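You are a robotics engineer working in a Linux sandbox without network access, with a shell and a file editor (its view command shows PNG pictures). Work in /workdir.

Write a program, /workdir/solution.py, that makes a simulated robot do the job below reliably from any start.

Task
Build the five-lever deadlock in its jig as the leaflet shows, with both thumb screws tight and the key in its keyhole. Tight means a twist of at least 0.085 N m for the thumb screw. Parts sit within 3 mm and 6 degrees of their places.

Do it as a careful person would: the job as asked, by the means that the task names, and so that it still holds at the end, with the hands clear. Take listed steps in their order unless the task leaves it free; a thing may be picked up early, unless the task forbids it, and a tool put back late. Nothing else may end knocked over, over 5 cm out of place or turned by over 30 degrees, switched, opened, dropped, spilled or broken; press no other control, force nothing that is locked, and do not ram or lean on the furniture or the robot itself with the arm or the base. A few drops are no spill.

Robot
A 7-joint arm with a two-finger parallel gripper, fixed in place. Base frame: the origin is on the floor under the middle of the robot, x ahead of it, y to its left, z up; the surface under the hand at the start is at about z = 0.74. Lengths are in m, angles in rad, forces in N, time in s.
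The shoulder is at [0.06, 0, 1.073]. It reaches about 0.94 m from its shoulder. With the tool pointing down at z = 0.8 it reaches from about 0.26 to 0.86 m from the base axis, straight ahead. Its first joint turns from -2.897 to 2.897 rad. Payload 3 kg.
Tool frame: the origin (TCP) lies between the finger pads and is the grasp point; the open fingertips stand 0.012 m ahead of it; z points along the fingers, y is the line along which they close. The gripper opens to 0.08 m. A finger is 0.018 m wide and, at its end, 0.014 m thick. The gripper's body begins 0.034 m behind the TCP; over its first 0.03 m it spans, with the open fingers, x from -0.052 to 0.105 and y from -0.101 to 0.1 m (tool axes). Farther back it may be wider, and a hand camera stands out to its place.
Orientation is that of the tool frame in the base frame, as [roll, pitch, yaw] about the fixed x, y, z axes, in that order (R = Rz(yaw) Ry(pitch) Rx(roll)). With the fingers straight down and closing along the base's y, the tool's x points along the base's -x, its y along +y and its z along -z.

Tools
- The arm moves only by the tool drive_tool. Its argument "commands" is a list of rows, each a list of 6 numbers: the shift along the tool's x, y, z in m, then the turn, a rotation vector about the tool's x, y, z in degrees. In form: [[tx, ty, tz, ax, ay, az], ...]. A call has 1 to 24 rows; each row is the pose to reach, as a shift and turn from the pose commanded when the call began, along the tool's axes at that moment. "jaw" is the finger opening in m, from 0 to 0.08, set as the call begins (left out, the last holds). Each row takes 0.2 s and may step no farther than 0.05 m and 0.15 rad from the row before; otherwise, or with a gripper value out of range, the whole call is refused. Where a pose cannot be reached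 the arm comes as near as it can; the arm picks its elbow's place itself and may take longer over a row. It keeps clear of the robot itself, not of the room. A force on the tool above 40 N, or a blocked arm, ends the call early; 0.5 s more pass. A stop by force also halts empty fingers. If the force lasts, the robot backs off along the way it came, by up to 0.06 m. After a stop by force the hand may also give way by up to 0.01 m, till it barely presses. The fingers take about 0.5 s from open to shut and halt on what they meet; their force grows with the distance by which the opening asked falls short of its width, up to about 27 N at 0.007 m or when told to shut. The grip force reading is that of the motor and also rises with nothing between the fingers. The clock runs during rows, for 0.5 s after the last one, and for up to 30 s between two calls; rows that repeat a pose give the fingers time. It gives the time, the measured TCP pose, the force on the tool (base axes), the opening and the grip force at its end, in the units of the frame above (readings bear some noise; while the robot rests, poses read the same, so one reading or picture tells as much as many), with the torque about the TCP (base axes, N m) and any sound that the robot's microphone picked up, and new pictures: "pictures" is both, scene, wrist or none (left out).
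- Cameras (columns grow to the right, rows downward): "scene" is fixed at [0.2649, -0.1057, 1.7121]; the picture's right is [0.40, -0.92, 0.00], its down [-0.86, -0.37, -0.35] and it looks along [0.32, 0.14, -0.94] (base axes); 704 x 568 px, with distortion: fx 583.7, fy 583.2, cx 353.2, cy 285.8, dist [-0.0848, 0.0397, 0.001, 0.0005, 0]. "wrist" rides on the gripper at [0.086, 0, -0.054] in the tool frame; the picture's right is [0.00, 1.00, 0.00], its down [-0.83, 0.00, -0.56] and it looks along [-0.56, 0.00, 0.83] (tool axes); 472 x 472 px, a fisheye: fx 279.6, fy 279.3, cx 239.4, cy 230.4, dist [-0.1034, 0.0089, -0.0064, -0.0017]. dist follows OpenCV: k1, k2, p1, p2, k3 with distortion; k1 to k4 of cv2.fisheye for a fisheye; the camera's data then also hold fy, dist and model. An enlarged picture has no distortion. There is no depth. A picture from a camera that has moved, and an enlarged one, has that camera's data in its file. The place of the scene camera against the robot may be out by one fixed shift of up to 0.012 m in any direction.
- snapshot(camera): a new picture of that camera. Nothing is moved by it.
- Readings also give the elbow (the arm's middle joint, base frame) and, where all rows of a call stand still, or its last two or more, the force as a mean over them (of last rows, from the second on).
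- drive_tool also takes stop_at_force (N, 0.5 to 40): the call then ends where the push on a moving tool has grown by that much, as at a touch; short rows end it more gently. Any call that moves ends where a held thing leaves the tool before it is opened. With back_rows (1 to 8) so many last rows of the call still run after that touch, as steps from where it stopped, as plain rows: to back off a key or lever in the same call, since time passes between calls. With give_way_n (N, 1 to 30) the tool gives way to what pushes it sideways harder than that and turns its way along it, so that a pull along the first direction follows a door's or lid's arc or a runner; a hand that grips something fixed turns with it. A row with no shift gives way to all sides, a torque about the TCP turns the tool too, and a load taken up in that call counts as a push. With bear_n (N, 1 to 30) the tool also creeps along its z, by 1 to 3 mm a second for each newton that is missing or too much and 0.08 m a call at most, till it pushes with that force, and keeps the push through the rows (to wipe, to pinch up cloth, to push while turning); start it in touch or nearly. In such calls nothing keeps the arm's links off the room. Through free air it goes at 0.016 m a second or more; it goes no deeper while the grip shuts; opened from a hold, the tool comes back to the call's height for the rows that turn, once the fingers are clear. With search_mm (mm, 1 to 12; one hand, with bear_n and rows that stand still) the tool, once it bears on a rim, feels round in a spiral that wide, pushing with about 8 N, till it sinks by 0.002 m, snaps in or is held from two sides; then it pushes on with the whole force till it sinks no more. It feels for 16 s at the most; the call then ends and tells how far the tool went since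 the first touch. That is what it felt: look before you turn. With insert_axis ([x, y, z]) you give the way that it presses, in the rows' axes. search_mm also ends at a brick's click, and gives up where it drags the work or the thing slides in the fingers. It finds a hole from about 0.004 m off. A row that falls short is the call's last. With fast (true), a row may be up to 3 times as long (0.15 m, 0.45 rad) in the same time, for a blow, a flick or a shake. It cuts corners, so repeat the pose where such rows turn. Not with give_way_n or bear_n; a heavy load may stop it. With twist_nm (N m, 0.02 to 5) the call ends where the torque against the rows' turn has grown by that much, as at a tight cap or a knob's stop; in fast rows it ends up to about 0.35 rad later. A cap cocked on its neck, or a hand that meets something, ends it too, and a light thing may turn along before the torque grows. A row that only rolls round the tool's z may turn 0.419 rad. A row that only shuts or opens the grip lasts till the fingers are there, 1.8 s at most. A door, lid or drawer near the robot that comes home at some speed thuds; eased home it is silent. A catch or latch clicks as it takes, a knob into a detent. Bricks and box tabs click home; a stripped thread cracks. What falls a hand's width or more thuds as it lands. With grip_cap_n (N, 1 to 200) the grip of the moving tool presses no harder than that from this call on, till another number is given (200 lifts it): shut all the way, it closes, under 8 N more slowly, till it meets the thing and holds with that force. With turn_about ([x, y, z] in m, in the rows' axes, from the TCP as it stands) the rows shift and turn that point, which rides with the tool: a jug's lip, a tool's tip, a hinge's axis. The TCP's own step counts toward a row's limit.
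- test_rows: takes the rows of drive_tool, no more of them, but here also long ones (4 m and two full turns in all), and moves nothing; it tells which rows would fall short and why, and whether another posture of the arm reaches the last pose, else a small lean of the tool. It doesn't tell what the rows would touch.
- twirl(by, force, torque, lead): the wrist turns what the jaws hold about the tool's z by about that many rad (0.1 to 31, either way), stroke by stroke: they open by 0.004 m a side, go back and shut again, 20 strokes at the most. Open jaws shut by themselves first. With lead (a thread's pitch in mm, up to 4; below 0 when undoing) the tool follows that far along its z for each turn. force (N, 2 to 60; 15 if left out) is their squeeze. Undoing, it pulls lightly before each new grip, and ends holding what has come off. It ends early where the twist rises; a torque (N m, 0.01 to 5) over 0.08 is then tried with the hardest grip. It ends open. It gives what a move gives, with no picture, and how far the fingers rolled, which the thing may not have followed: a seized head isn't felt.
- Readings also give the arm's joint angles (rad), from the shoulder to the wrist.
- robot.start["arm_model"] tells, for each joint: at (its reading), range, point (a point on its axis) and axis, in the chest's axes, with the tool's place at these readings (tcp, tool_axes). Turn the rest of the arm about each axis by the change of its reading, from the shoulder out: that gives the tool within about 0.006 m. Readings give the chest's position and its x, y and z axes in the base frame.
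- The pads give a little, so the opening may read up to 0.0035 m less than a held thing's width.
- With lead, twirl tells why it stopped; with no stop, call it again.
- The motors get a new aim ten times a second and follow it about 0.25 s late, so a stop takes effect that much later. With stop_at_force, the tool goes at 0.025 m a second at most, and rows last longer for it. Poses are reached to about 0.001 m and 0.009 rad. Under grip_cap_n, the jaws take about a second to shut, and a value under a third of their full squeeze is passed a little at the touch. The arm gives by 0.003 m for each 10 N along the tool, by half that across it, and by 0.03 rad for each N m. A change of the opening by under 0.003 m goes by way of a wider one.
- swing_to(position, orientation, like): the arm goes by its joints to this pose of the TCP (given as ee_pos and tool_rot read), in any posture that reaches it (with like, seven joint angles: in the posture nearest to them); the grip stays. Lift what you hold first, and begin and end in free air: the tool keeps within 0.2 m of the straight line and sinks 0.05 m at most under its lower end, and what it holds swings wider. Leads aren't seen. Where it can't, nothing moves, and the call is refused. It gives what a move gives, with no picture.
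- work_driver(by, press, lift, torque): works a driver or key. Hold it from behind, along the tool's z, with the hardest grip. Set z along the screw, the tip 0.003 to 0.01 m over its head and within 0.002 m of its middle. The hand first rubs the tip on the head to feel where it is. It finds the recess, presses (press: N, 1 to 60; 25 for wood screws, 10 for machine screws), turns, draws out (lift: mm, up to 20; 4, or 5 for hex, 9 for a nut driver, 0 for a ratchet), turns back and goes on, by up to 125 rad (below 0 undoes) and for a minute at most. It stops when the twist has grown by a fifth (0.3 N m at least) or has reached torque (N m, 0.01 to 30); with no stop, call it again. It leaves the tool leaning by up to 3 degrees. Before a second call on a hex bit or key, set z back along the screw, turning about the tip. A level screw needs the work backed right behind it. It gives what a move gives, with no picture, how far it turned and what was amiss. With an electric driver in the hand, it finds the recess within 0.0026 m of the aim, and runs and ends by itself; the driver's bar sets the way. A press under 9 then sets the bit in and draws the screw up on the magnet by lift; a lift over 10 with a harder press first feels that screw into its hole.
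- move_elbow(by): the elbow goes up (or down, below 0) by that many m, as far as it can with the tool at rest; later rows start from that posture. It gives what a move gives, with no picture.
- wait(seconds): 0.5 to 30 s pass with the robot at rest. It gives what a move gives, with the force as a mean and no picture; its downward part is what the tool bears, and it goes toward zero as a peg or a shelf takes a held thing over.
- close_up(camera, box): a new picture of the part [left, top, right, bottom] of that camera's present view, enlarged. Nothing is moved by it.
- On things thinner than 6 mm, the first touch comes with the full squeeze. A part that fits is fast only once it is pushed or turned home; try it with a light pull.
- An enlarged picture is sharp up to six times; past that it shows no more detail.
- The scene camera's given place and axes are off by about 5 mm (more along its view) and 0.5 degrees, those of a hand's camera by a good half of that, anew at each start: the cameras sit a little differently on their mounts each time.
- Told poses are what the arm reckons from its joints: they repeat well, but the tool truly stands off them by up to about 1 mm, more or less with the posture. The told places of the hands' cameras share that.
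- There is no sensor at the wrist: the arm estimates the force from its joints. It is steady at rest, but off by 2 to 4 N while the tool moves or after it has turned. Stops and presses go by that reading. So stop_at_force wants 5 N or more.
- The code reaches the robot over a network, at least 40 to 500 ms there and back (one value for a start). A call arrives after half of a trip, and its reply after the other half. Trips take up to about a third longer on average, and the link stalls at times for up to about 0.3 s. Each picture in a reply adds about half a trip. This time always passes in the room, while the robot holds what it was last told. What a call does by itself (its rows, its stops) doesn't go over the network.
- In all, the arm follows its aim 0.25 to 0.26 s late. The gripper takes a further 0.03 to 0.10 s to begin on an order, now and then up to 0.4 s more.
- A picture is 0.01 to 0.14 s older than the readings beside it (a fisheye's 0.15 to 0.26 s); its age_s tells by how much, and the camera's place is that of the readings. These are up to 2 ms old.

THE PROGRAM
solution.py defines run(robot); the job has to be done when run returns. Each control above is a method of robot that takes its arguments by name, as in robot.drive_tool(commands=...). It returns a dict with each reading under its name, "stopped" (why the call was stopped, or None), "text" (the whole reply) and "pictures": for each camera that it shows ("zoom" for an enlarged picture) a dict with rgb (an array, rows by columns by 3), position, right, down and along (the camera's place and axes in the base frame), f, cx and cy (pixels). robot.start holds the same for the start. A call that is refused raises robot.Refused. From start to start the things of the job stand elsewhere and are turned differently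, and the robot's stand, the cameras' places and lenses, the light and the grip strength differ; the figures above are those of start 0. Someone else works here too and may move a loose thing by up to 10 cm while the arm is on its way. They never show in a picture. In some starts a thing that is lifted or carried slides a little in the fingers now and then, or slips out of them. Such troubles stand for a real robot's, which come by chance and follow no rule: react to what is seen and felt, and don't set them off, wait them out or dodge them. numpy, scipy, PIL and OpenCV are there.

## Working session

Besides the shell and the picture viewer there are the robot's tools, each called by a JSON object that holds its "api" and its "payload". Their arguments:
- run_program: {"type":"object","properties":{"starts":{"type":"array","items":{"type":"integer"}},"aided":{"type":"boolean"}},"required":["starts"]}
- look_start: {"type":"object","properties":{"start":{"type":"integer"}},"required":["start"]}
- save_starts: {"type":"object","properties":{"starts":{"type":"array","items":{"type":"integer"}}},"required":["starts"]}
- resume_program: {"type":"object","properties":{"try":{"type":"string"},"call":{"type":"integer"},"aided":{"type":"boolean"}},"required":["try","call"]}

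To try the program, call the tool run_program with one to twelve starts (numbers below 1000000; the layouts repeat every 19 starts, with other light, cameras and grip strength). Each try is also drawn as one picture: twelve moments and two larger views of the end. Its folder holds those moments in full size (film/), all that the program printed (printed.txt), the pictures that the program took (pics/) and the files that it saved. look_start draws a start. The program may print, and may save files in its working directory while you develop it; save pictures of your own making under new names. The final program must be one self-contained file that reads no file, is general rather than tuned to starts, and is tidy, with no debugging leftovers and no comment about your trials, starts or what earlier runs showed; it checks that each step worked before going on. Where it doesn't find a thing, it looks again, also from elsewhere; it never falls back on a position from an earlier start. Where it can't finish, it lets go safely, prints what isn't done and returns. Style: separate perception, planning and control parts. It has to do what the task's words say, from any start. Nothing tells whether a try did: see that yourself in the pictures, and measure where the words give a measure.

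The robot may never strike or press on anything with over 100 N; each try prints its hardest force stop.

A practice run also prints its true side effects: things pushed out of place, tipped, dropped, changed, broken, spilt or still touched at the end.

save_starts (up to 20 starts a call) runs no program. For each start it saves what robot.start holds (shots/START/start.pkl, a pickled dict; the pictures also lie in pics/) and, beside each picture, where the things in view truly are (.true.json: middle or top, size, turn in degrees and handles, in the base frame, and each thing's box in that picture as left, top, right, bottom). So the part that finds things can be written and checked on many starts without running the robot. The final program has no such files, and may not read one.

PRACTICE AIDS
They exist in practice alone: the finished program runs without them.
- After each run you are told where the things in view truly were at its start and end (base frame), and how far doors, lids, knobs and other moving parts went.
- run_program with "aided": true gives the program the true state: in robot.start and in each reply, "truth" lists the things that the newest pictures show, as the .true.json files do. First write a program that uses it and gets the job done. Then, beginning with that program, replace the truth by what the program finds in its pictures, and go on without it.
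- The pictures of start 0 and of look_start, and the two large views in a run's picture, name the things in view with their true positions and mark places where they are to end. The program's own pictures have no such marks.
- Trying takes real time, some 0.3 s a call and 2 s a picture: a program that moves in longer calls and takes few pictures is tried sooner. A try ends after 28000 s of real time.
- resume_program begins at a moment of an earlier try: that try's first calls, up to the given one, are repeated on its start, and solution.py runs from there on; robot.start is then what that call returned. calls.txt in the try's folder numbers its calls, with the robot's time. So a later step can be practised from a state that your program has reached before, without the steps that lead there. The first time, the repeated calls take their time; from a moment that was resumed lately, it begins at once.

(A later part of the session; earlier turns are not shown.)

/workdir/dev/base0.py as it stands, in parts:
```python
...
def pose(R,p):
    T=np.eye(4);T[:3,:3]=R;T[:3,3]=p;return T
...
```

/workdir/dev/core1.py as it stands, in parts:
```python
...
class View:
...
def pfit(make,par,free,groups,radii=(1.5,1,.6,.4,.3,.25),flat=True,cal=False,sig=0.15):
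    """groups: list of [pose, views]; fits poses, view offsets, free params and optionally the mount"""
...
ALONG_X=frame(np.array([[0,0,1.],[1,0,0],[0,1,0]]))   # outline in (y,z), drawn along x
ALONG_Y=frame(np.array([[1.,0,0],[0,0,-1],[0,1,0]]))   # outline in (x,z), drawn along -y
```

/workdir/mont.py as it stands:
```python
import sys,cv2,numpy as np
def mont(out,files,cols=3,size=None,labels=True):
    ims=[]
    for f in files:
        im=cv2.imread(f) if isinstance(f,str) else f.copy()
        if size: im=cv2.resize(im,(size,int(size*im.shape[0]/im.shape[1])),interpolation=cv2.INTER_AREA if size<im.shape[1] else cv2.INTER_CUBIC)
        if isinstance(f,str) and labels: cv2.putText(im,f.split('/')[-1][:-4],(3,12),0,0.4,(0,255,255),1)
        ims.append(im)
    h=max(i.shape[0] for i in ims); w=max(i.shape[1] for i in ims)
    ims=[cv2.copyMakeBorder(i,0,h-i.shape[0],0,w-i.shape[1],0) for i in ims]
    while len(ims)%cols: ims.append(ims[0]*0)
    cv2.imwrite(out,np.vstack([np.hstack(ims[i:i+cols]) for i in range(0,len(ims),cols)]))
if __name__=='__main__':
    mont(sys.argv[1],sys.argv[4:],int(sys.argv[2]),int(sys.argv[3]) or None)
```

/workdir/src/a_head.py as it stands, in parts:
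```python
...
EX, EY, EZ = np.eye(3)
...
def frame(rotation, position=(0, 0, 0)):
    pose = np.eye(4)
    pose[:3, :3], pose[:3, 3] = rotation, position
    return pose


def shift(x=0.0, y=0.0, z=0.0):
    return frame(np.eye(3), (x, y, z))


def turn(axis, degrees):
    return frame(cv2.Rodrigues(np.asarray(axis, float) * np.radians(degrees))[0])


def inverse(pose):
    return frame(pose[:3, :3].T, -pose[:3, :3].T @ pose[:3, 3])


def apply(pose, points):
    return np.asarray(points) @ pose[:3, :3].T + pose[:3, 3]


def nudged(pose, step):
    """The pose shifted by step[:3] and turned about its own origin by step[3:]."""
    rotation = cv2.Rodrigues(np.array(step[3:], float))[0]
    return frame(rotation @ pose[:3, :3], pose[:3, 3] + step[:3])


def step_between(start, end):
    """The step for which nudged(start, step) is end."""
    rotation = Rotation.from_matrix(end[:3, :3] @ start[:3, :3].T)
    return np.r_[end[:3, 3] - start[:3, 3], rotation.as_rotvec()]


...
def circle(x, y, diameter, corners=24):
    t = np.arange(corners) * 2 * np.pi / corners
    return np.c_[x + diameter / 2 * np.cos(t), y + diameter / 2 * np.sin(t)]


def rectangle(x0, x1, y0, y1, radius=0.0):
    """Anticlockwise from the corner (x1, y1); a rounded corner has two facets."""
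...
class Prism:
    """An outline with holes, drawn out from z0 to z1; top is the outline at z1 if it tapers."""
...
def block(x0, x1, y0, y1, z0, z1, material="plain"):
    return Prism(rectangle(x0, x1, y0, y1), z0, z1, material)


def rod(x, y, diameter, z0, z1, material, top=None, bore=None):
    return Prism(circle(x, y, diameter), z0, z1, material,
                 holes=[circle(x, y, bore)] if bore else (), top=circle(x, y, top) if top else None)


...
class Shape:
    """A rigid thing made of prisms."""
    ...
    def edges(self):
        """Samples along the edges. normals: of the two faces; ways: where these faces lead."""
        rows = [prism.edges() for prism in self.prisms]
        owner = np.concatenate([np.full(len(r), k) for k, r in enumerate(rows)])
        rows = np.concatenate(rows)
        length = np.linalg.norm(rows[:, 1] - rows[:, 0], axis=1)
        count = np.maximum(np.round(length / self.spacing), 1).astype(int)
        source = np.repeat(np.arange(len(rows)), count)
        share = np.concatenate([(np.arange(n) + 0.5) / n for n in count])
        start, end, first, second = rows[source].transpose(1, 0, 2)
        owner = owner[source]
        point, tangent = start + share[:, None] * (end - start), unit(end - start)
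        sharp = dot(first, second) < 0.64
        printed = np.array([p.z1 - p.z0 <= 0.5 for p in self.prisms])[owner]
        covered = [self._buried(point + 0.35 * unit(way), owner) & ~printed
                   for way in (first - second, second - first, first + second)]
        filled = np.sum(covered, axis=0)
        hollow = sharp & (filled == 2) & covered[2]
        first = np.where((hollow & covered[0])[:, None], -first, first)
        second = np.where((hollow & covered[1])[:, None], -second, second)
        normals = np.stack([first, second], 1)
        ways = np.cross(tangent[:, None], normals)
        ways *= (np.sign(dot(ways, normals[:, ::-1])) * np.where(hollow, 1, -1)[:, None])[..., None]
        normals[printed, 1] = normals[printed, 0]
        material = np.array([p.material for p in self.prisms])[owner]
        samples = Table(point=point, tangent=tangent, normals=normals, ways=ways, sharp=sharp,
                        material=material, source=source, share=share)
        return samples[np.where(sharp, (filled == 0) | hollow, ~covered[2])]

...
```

View /workdir/pics/a.png

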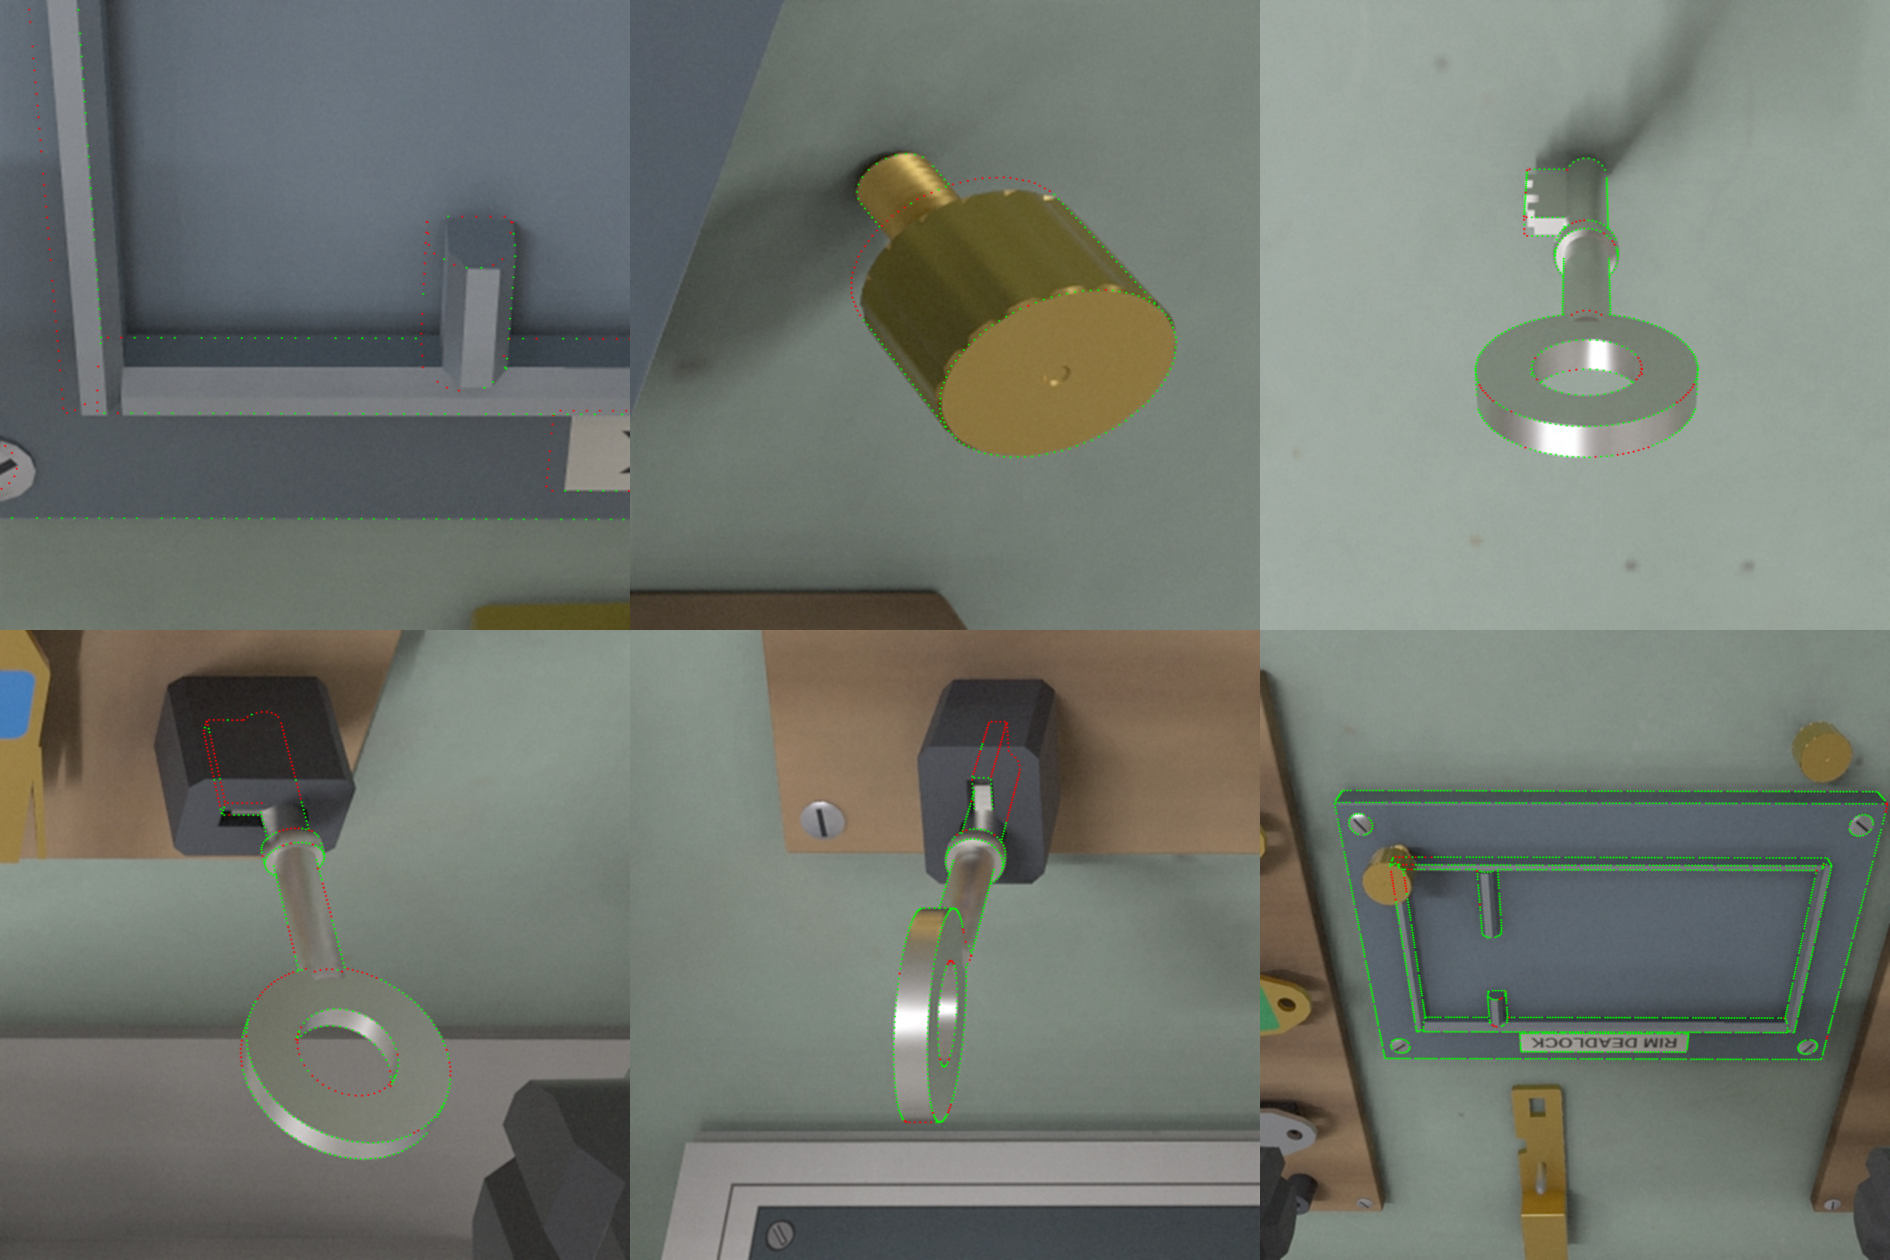

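View /workdir/pics/b.png

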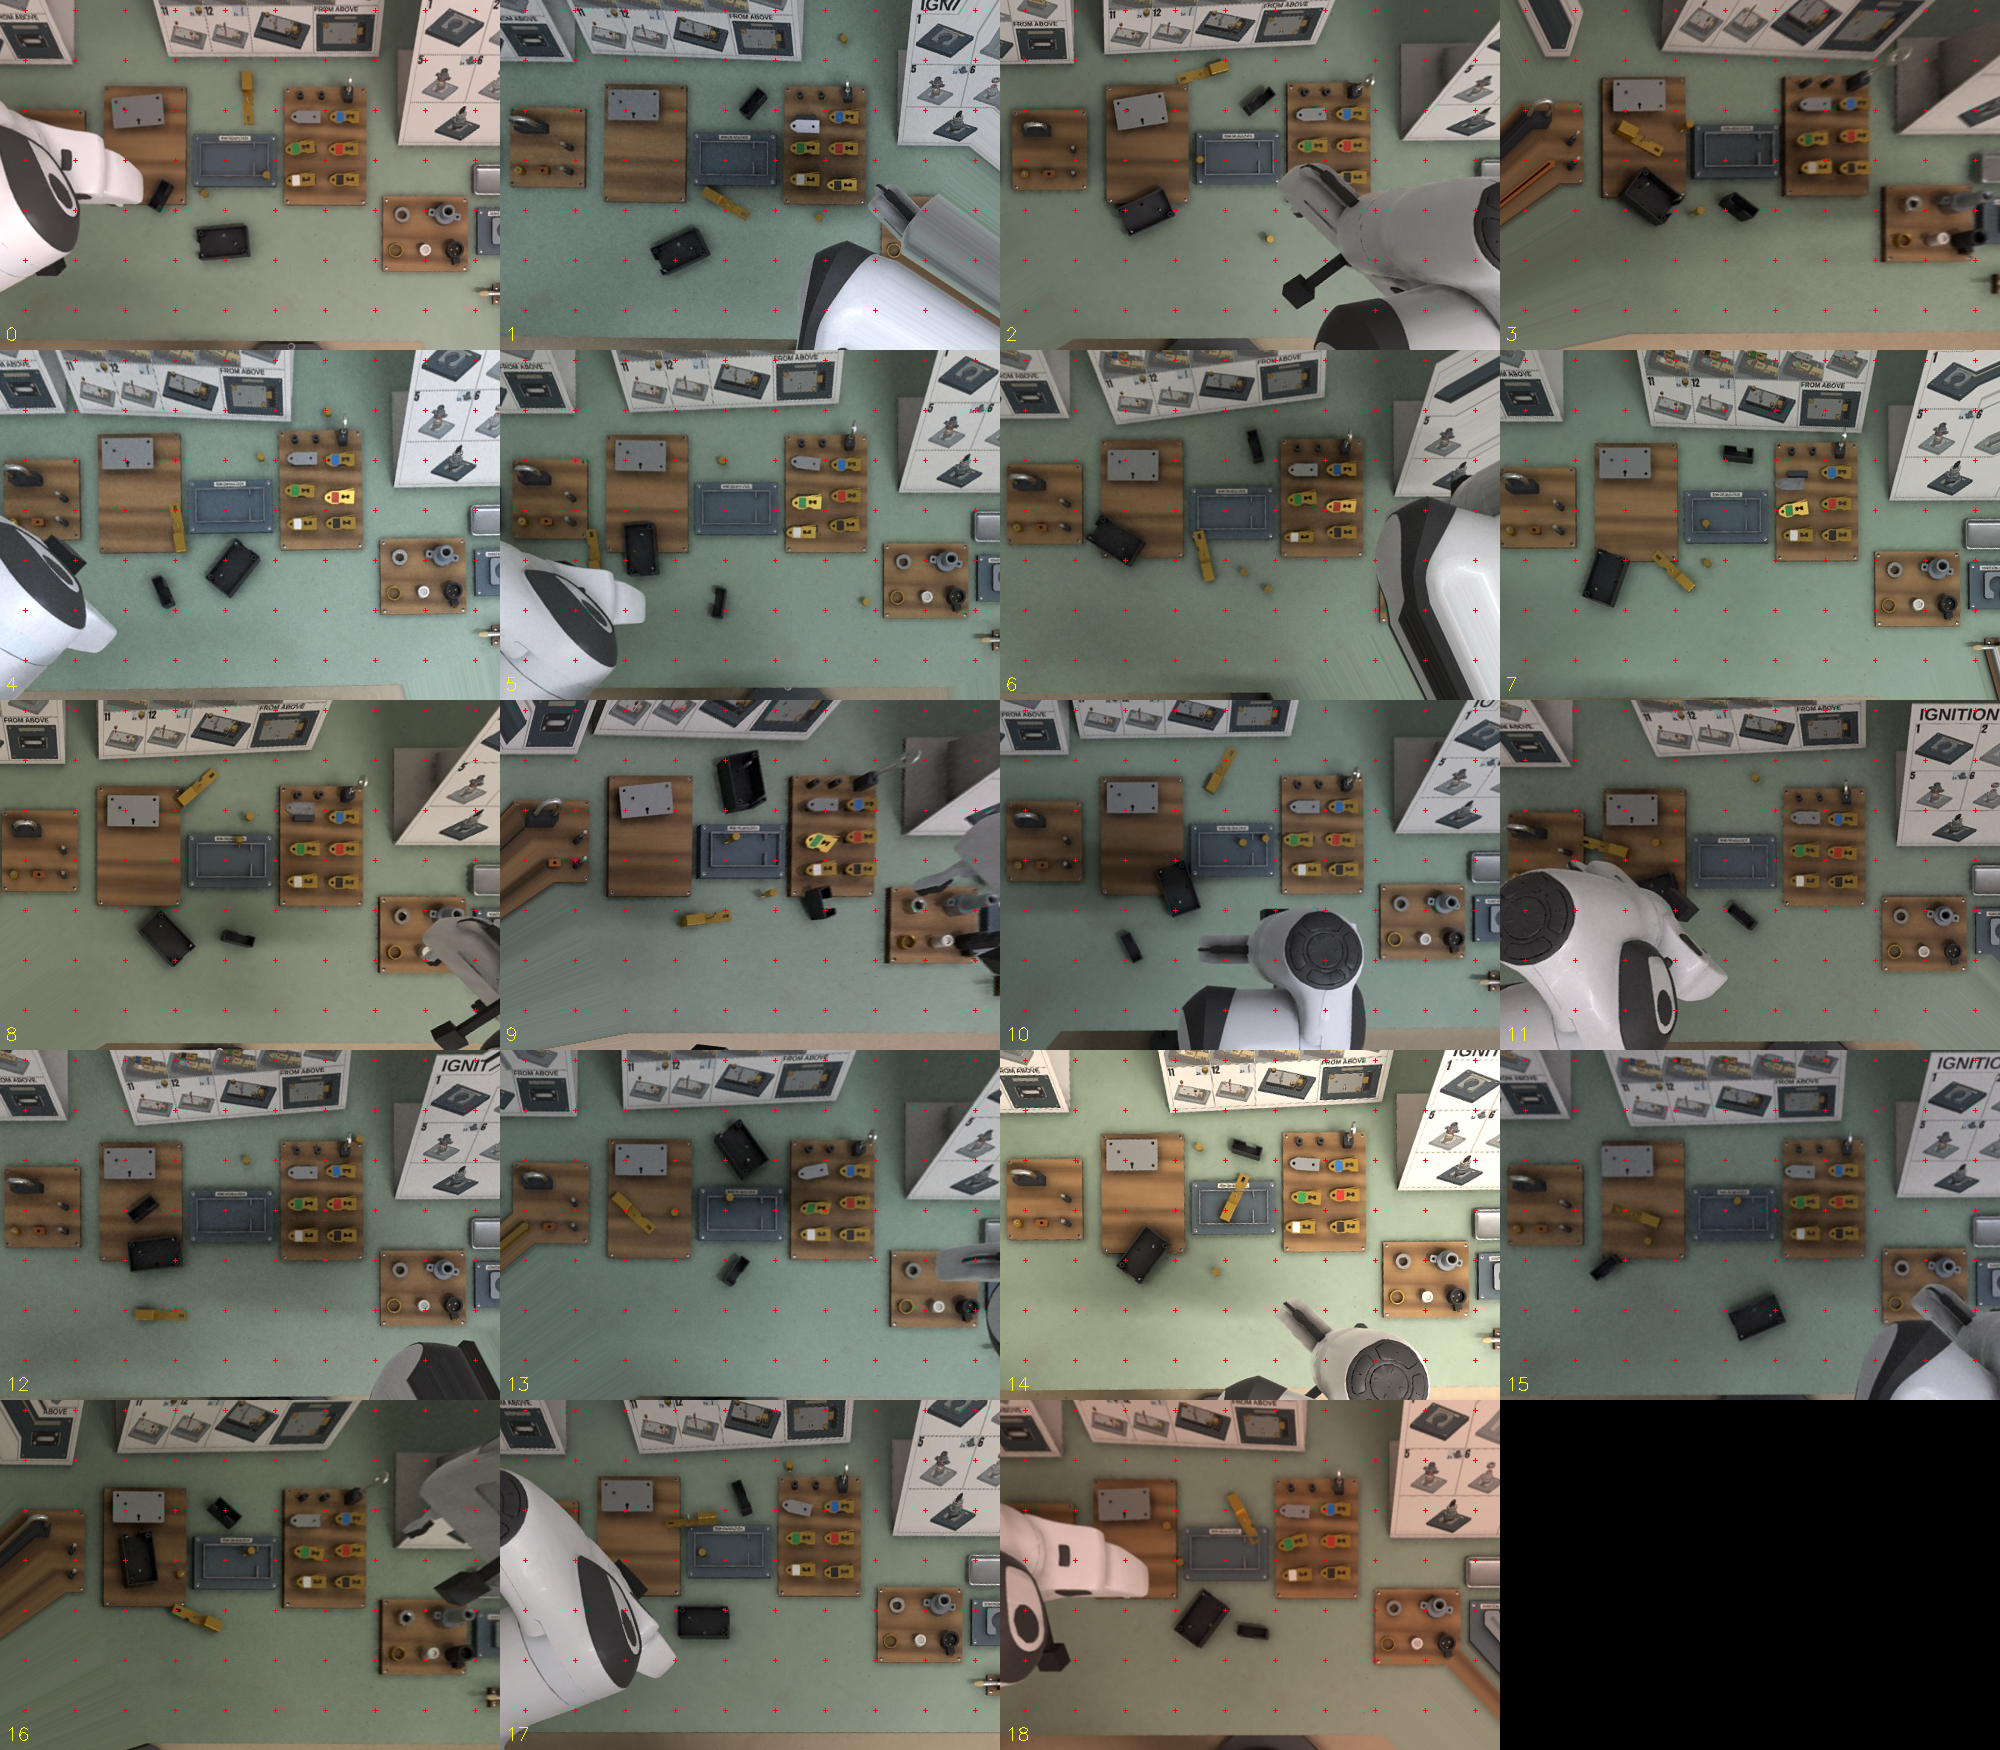

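```bash
cd /workdir/dev && cat > fit4.py <<'EOF'
from core1 import *
L3=pickle.load(open('/workdir/runs/003_start0/log.pkl','rb'))['log'];D5=pickle.load(open('/workdir/runs/005_start0/log.pkl','rb'));L5=D5['log'];dX=np.load('dX1.npy')
dX0=np.load('dX0.npy');dX0[:3,3]*=1e3
dX=nudged(dX,step_between(dX,dX0)/2)
V=lambda n,L=L3:[View(e['pic'],dX) for e in L if e['name']==n]
def jig(a,b,la,ly0,ly1,lz,g,w,h,c,ch,dy0,dy1,t,sx,sy,sd):
    gx0,gx1,gy,dx0,dx1=-50-g,80+g,30+g,50+g,58-g
    def prof(u,s): return [(u,0),(u+s*w,0),(u+s*w,h),(u+s*c,h),(u,h-ch)]
    dv=[(dx0,0),(dx1,0),(dx1,h-ch),(dx1-c,h),(dx0+c,h),(dx0,h-ch)]
    return Shape(block(15-a,15+a,-b,b,-t,0),block(15-la,15+la,ly0,ly1,lz-.1,lz),
      Prism(prof(gy,1),gx0,gx1,'r',pose=ALONG_X),Prism(prof(-gy,-1),gx0,gx1,'r',pose=ALONG_X),
      Prism(prof(gx0,-1),-gy-w,gy+w,'r',pose=ALONG_Y),Prism(prof(gx1,1),-gy-w,gy+w,'r',pose=ALONG_Y),
      Prism(dv,-dy0,gy,'r',pose=ALONG_Y),Prism(dv,-gy,-dy1,'r',pose=ALONG_Y),*[rod(x,y,sd,0,.3,'s') for x in(15-sx,15+sx) for y in(-sy,sy)])
p=dict(a=82.7,b=51.8,la=31,ly0=38.5,ly1=47.5,lz=0.4,g=1,w=4,h=5,c=2,ch=2,dy0=-7,dy1=19,t=10,sx=76,sy=45,sd=7)
vs=V('railA',L5)+V('railB',L5);g=[[shift(605.2,83.8,749.5)@turn(EZ,-90),vs]]
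pfit(jig,p,[],g,radii=(2,1.5,1,.7),sig=.5)
ims=pfit(jig,p,[k for k in p if k not in('t','la')],g,radii=(.8,.7,.6,.5,.4,.3,.3),sig=.5)
J=g[0][0]
def screw(d,sl,hd,h,c): return Shape(rod(0,0,d,c,sl,'b'),rod(0,0,hd,sl,h,'b'),spacing=.5)
p=dict(d=5,sl=10.5,hd=13.7,h=21,c=.7)
i2=pfit(screw,p,['d','sl','hd','c'],[[shift(535.4,125.9,739.6),V('screw',L5)]],radii=(1,.8,.6,.4,.3))
def lever(b0,b1,b2,b3,b4,by1,by2,g0,g1,pd=6.4,e=50,w=12,sx=6,p0=25,p1=30.6,p2=35.2,p3=40.8,q0=-2.8,q1=5.2,l0=5.3,l1=20.2,lw=10.2,s0=22,s1=49,sy0=12.4,sy1=16.1,sy2=15,s2=29.5,t=2):
    out=[(e,w),(s2,w),(s1+.15,sy2),(s1,sy1),(s0,sy0),(s0,w),(sx,w),*circle(0,0,16,12)[4:9],(sx,-w),(b0,-w),(b1,by1),(b2,by2),(b3,by1),(b4,-w),(e,-w)]
    gate=[(p0,q0),(p1,q0),(p1,g0),(p2,g0),(p2,q0),(p3,q0),(p3,q1),(p2,q1),(p2,g1),(p1,g1),(p1,q1),(p0,q1)]
    return Shape(Prism(out,0,t,'b',[circle(0,0,pd),gate]),Prism(rectangle(l0,l1,-lw,lw,2.2),t,t+.1,'l'),spacing=.6)
com=dict(pd=6.4,p0=25,p1=30.6,p2=35.2,p3=40.8,q0=-2.8,q1=5.2,l0=5.3,l1=20.2,lw=10.2,s1=49,sy0=12.4,sy1=16.1,sy2=15,s2=29.5,t=2)
for n,c,yaw,p in(('red',(626,-147),-89,(18,20.7,26,31.3,34,-10.2,-9.2,-1,3.2)),('white',(565,-63),-86,(21.2,23.5,26,28.5,30.8,-11.55,-11.1,-2.5,1.6)),('blue',(690,-149),-90,(15,20,26,32,37,-8.6,-7.5,.3,4.5)),('black',(566,-149),-90,(19.5,21,26,31,32.5,-11.1,-10.2,-1.8,2.4)),('green',(628,-61),-82,(16.5,20.3,26,31.7,35.5,-9.5,-8.4,-.4,3.8))):
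    p={**dict(zip('b0 b1 b2 b3 b4 by1 by2 g0 g1'.split(),p)),**com};print(n)
    g=[[shift(*c,757.8)@turn(EZ,yaw)@shift(-21.7,-2.8,0),V(n)]]
    pfit(lever,p,[],g,radii=(2,1.5,1,.7))
    i3=pfit(lever,p,[k for k in p if k!='b2' and (n in('red','black') or k not in com)],g,radii=(.5,.5,.4,.3));print('  rel',apply(inverse(J),g[0][0][:3,3]))
def back(v,u,z):
    r=np.c_[(np.array(u,float)-v.c)/v.f,np.ones(len(u))]@v.pose[:3,:3].T;return apply(inverse(J),v.pose[:3,3]+r*((z-v.pose[2,3])/r[:,2])[:,None])
W=lambda i:View(L5[i]['pic'],dX)
print('ltray',back(W(36),[(57,139),(412,142),(372,349),(97,348)],747.7),'\nrtray',back(W(37),[(54,124),(415,124),(91,338)],747.7),'\ncrest',back(W(35),[(201,128),(297,138),(196,393),(119,386)],757.7))
print('padtray',back(W(36),[(87,72),(347,72)],747.7),'igntray',back(W(42),[(213,55)],747.7),'ignleaf',back(W(42),[(186,175),(197,329)],740),back(W(37),[(238,394),(440,395)],740),'leaf',back(W(44),[(61,263),(419,263)],740),'padleaf',back(W(43),[(430,274),(397,396)],740))
# fingers
for i in (0,1):
    v=W(i);v.pose=inverse(frame(L5[i]['T'][:3,:3],L5[i]['T'][:3,3]*1e3))@v.pose
    u=[[(157,74),(340,74),(146,222),(352,222),(83,222),(412,222),(105,73),(393,75),(170,338),(327,338),(248,131),(248,282)],[(191,150),(295,150),(187,300),(299,300),(79,219),(407,220)]][i]
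    r=np.c_[(np.array(u,float)-v.c)/v.f,np.ones(len(u))]@v.pose[:3,:3].T
    print(v.pose[:3,3],[tuple(a.round(1).tolist()) for a in (v.pose[:3,3]+r*((8.8-v.pose[0,3])/r[:,0])[:,None])[:,1:]])
mont('../pics/a.png',[ims[6],ims[3],i3[1]],3,630)
EOF
sed -i 's/sharp = dot(first, second) < 0.64/sharp = dot(first, second) < np.where(length[source] > 11, 0.75, 0.64)/' ../src/a_head.py; python3 fit4.py
```

```text
med 0.187 offs rms 0.96 {}
    [604.09  83.35 748.77] -89.87 0.0
med 0.027 offs rms 0.55 {'a': 82.93, 'b': 52.44, 'ly0': 38.29, 'ly1': 48.65, 'lz': 0.39, 'g': 1.63, 'w': 3.11, 'h': 5.21, 'c': 1.21, 'ch': 1.64, 'dy0': -7.0, 'dy1': 19.86, 'sx': 76.29, 'sy': 46.15, 'sd': 7.31}
    [604.28  83.92 748.83] -90.02 0.0
med 0.051 offs rms 0.23 {'d': 5.01, 'sl': 10.91, 'hd': 13.77, 'c': 0.92}
    [535.38 125.85 739.67] 0.44 0.0
red
med 0.099 offs rms 0.11 {}
    [ 622.93 -125.68  758.05] -88.72 0.0
med 0.035 offs rms 0.11 {'b0': 18.12, 'b1': 20.73, 'b3': 31.36, 'b4': 33.79, 'by1': -10.4, 'by2': -9.32, 'g0': -0.94, 'g1': 2.99, 'pd': 6.26, 'p0': 25.03, 'p1': 30.54, 'p2': 35.24, 'p3': 40.73, 'q0': -2.74, 'q1': 5.18, 'l0': 5.47, 'l1': 20.03, 'lw': 10.07, 's1': 48.91, 'sy0': 12.45, 'sy1': 16.22, 'sy2': 14.96, 's2': 29.2, 't': 2.47}
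    [ 623.02 -125.69  757.69] -88.76 0.0
  rel [209.6   18.8    8.85]
white
med 0.089 offs rms 0.12 {}
    [560.67 -41.08 758.28] -86.11 0.0
med 0.081 offs rms 0.13 {'b0': 22.0, 'b1': 24.53, 'b3': 27.58, 'b4': 30.02, 'by1': -11.49, 'by2': -11.19, 'g0': -2.35, 'g1': 1.53}
    [560.72 -41.07 758.35] -86.11 0.0
  rel [125.   -43.53   9.51]
blue
med 0.092 offs rms 0.12 {}
    [ 687.03 -127.36  758.38] -89.95 0.0
med 0.074 offs rms 0.12 {'b0': 15.07, 'b1': 20.29, 'b3': 31.91, 'b4': 36.8, 'by1': -8.75, 'by2': -7.57, 'g0': 0.43, 'g1': 4.36}
    [ 687.12 -127.37  758.32] -89.95 0.0
  rel [211.26  82.9    9.49]
black
med 0.1 offs rms 0.15 {}
    [ 563.29 -127.3   758.29] -89.98 0.0
med 0.032 offs rms 0.19 {'b0': 19.79, 'b1': 21.0, 'b3': 30.88, 'b4': 32.21, 'by1': -11.22, 'by2': -10.23, 'g0': -1.65, 'g1': 2.27, 'pd': 6.27, 'p0': 25.02, 'p1': 30.52, 'p2': 35.23, 'p3': 40.72, 'q0': -2.76, 'q1': 5.13, 'l0': 5.49, 'l1': 20.02, 'lw': 10.06, 's1': 48.91, 'sy0': 12.45, 'sy1': 16.21, 'sy2': 14.94, 's2': 29.26, 't': 2.48}
    [ 563.37 -127.35  757.89] -90.02 0.0
  rel [211.28 -40.85   9.06]
green
med 0.095 offs rms 0.11 {}
    [622.23 -40.22 758.26] -82.05 0.0
med 0.072 offs rms 0.11 {'b0': 16.79, 'b1': 20.34, 'b3': 31.68, 'b4': 35.35, 'by1': -9.6, 'by2': -8.49, 'g0': -0.27, 'g1': 3.63}
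    [622.22 -40.06 758.33] -82.04 0.0
  rel [123.98  17.98   9.5 ]
ltray [[-246.76  -85.07   -1.13]
 [-246.03  149.86   -1.13]
 [ -83.63  150.92   -1.13]
 [ -83.54  -85.79   -1.13]] 
rtray [[114.73 -85.28  -1.13]
 [113.6  149.52  -1.13]
 [276.95 -89.34  -1.13]] 
crest [[-220.36   88.95    8.87]
 [-220.77  117.61    8.87]
 [-145.29  118.02    8.87]
 [-145.13   88.89    8.87]]
padtray [[-284.29  -58.56   -1.13]
 [-285.01  101.32   -1.13]] igntray [[310.33 -68.83  -1.13]] ignleaf [[340.21  36.1   -8.83]
 [341.12 227.72  -8.83]] [[342.48  35.85  -8.83]
 [342.69 226.61  -8.83]] leaf [[ 301.96  215.56   -8.83]
 [-121.51  214.66   -8.83]] padleaf [[-313.14  197.16   -8.83]
 [-313.22  390.8    -8.83]]
[ 85.15   0.98 -54.14] [(-7.4, 10.6), (9.7, 10.6), (-7.2, -4.6), (9.5, -4.6), (-12.3, -4.6), (14.4, -4.6), (-12.3, 10.7), (14.6, 10.5), (-4.7, -14.1), (6.9, -14.1), (1.1, 4.2), (1.1, -9.7)]
[ 85.15   0.98 -54.14] [(-5.4, 4.7), (7.5, 4.7), (-4.7, -13.9), (6.8, -13.9), (-17.5, -4.7), (19.6, -4.8)]
```

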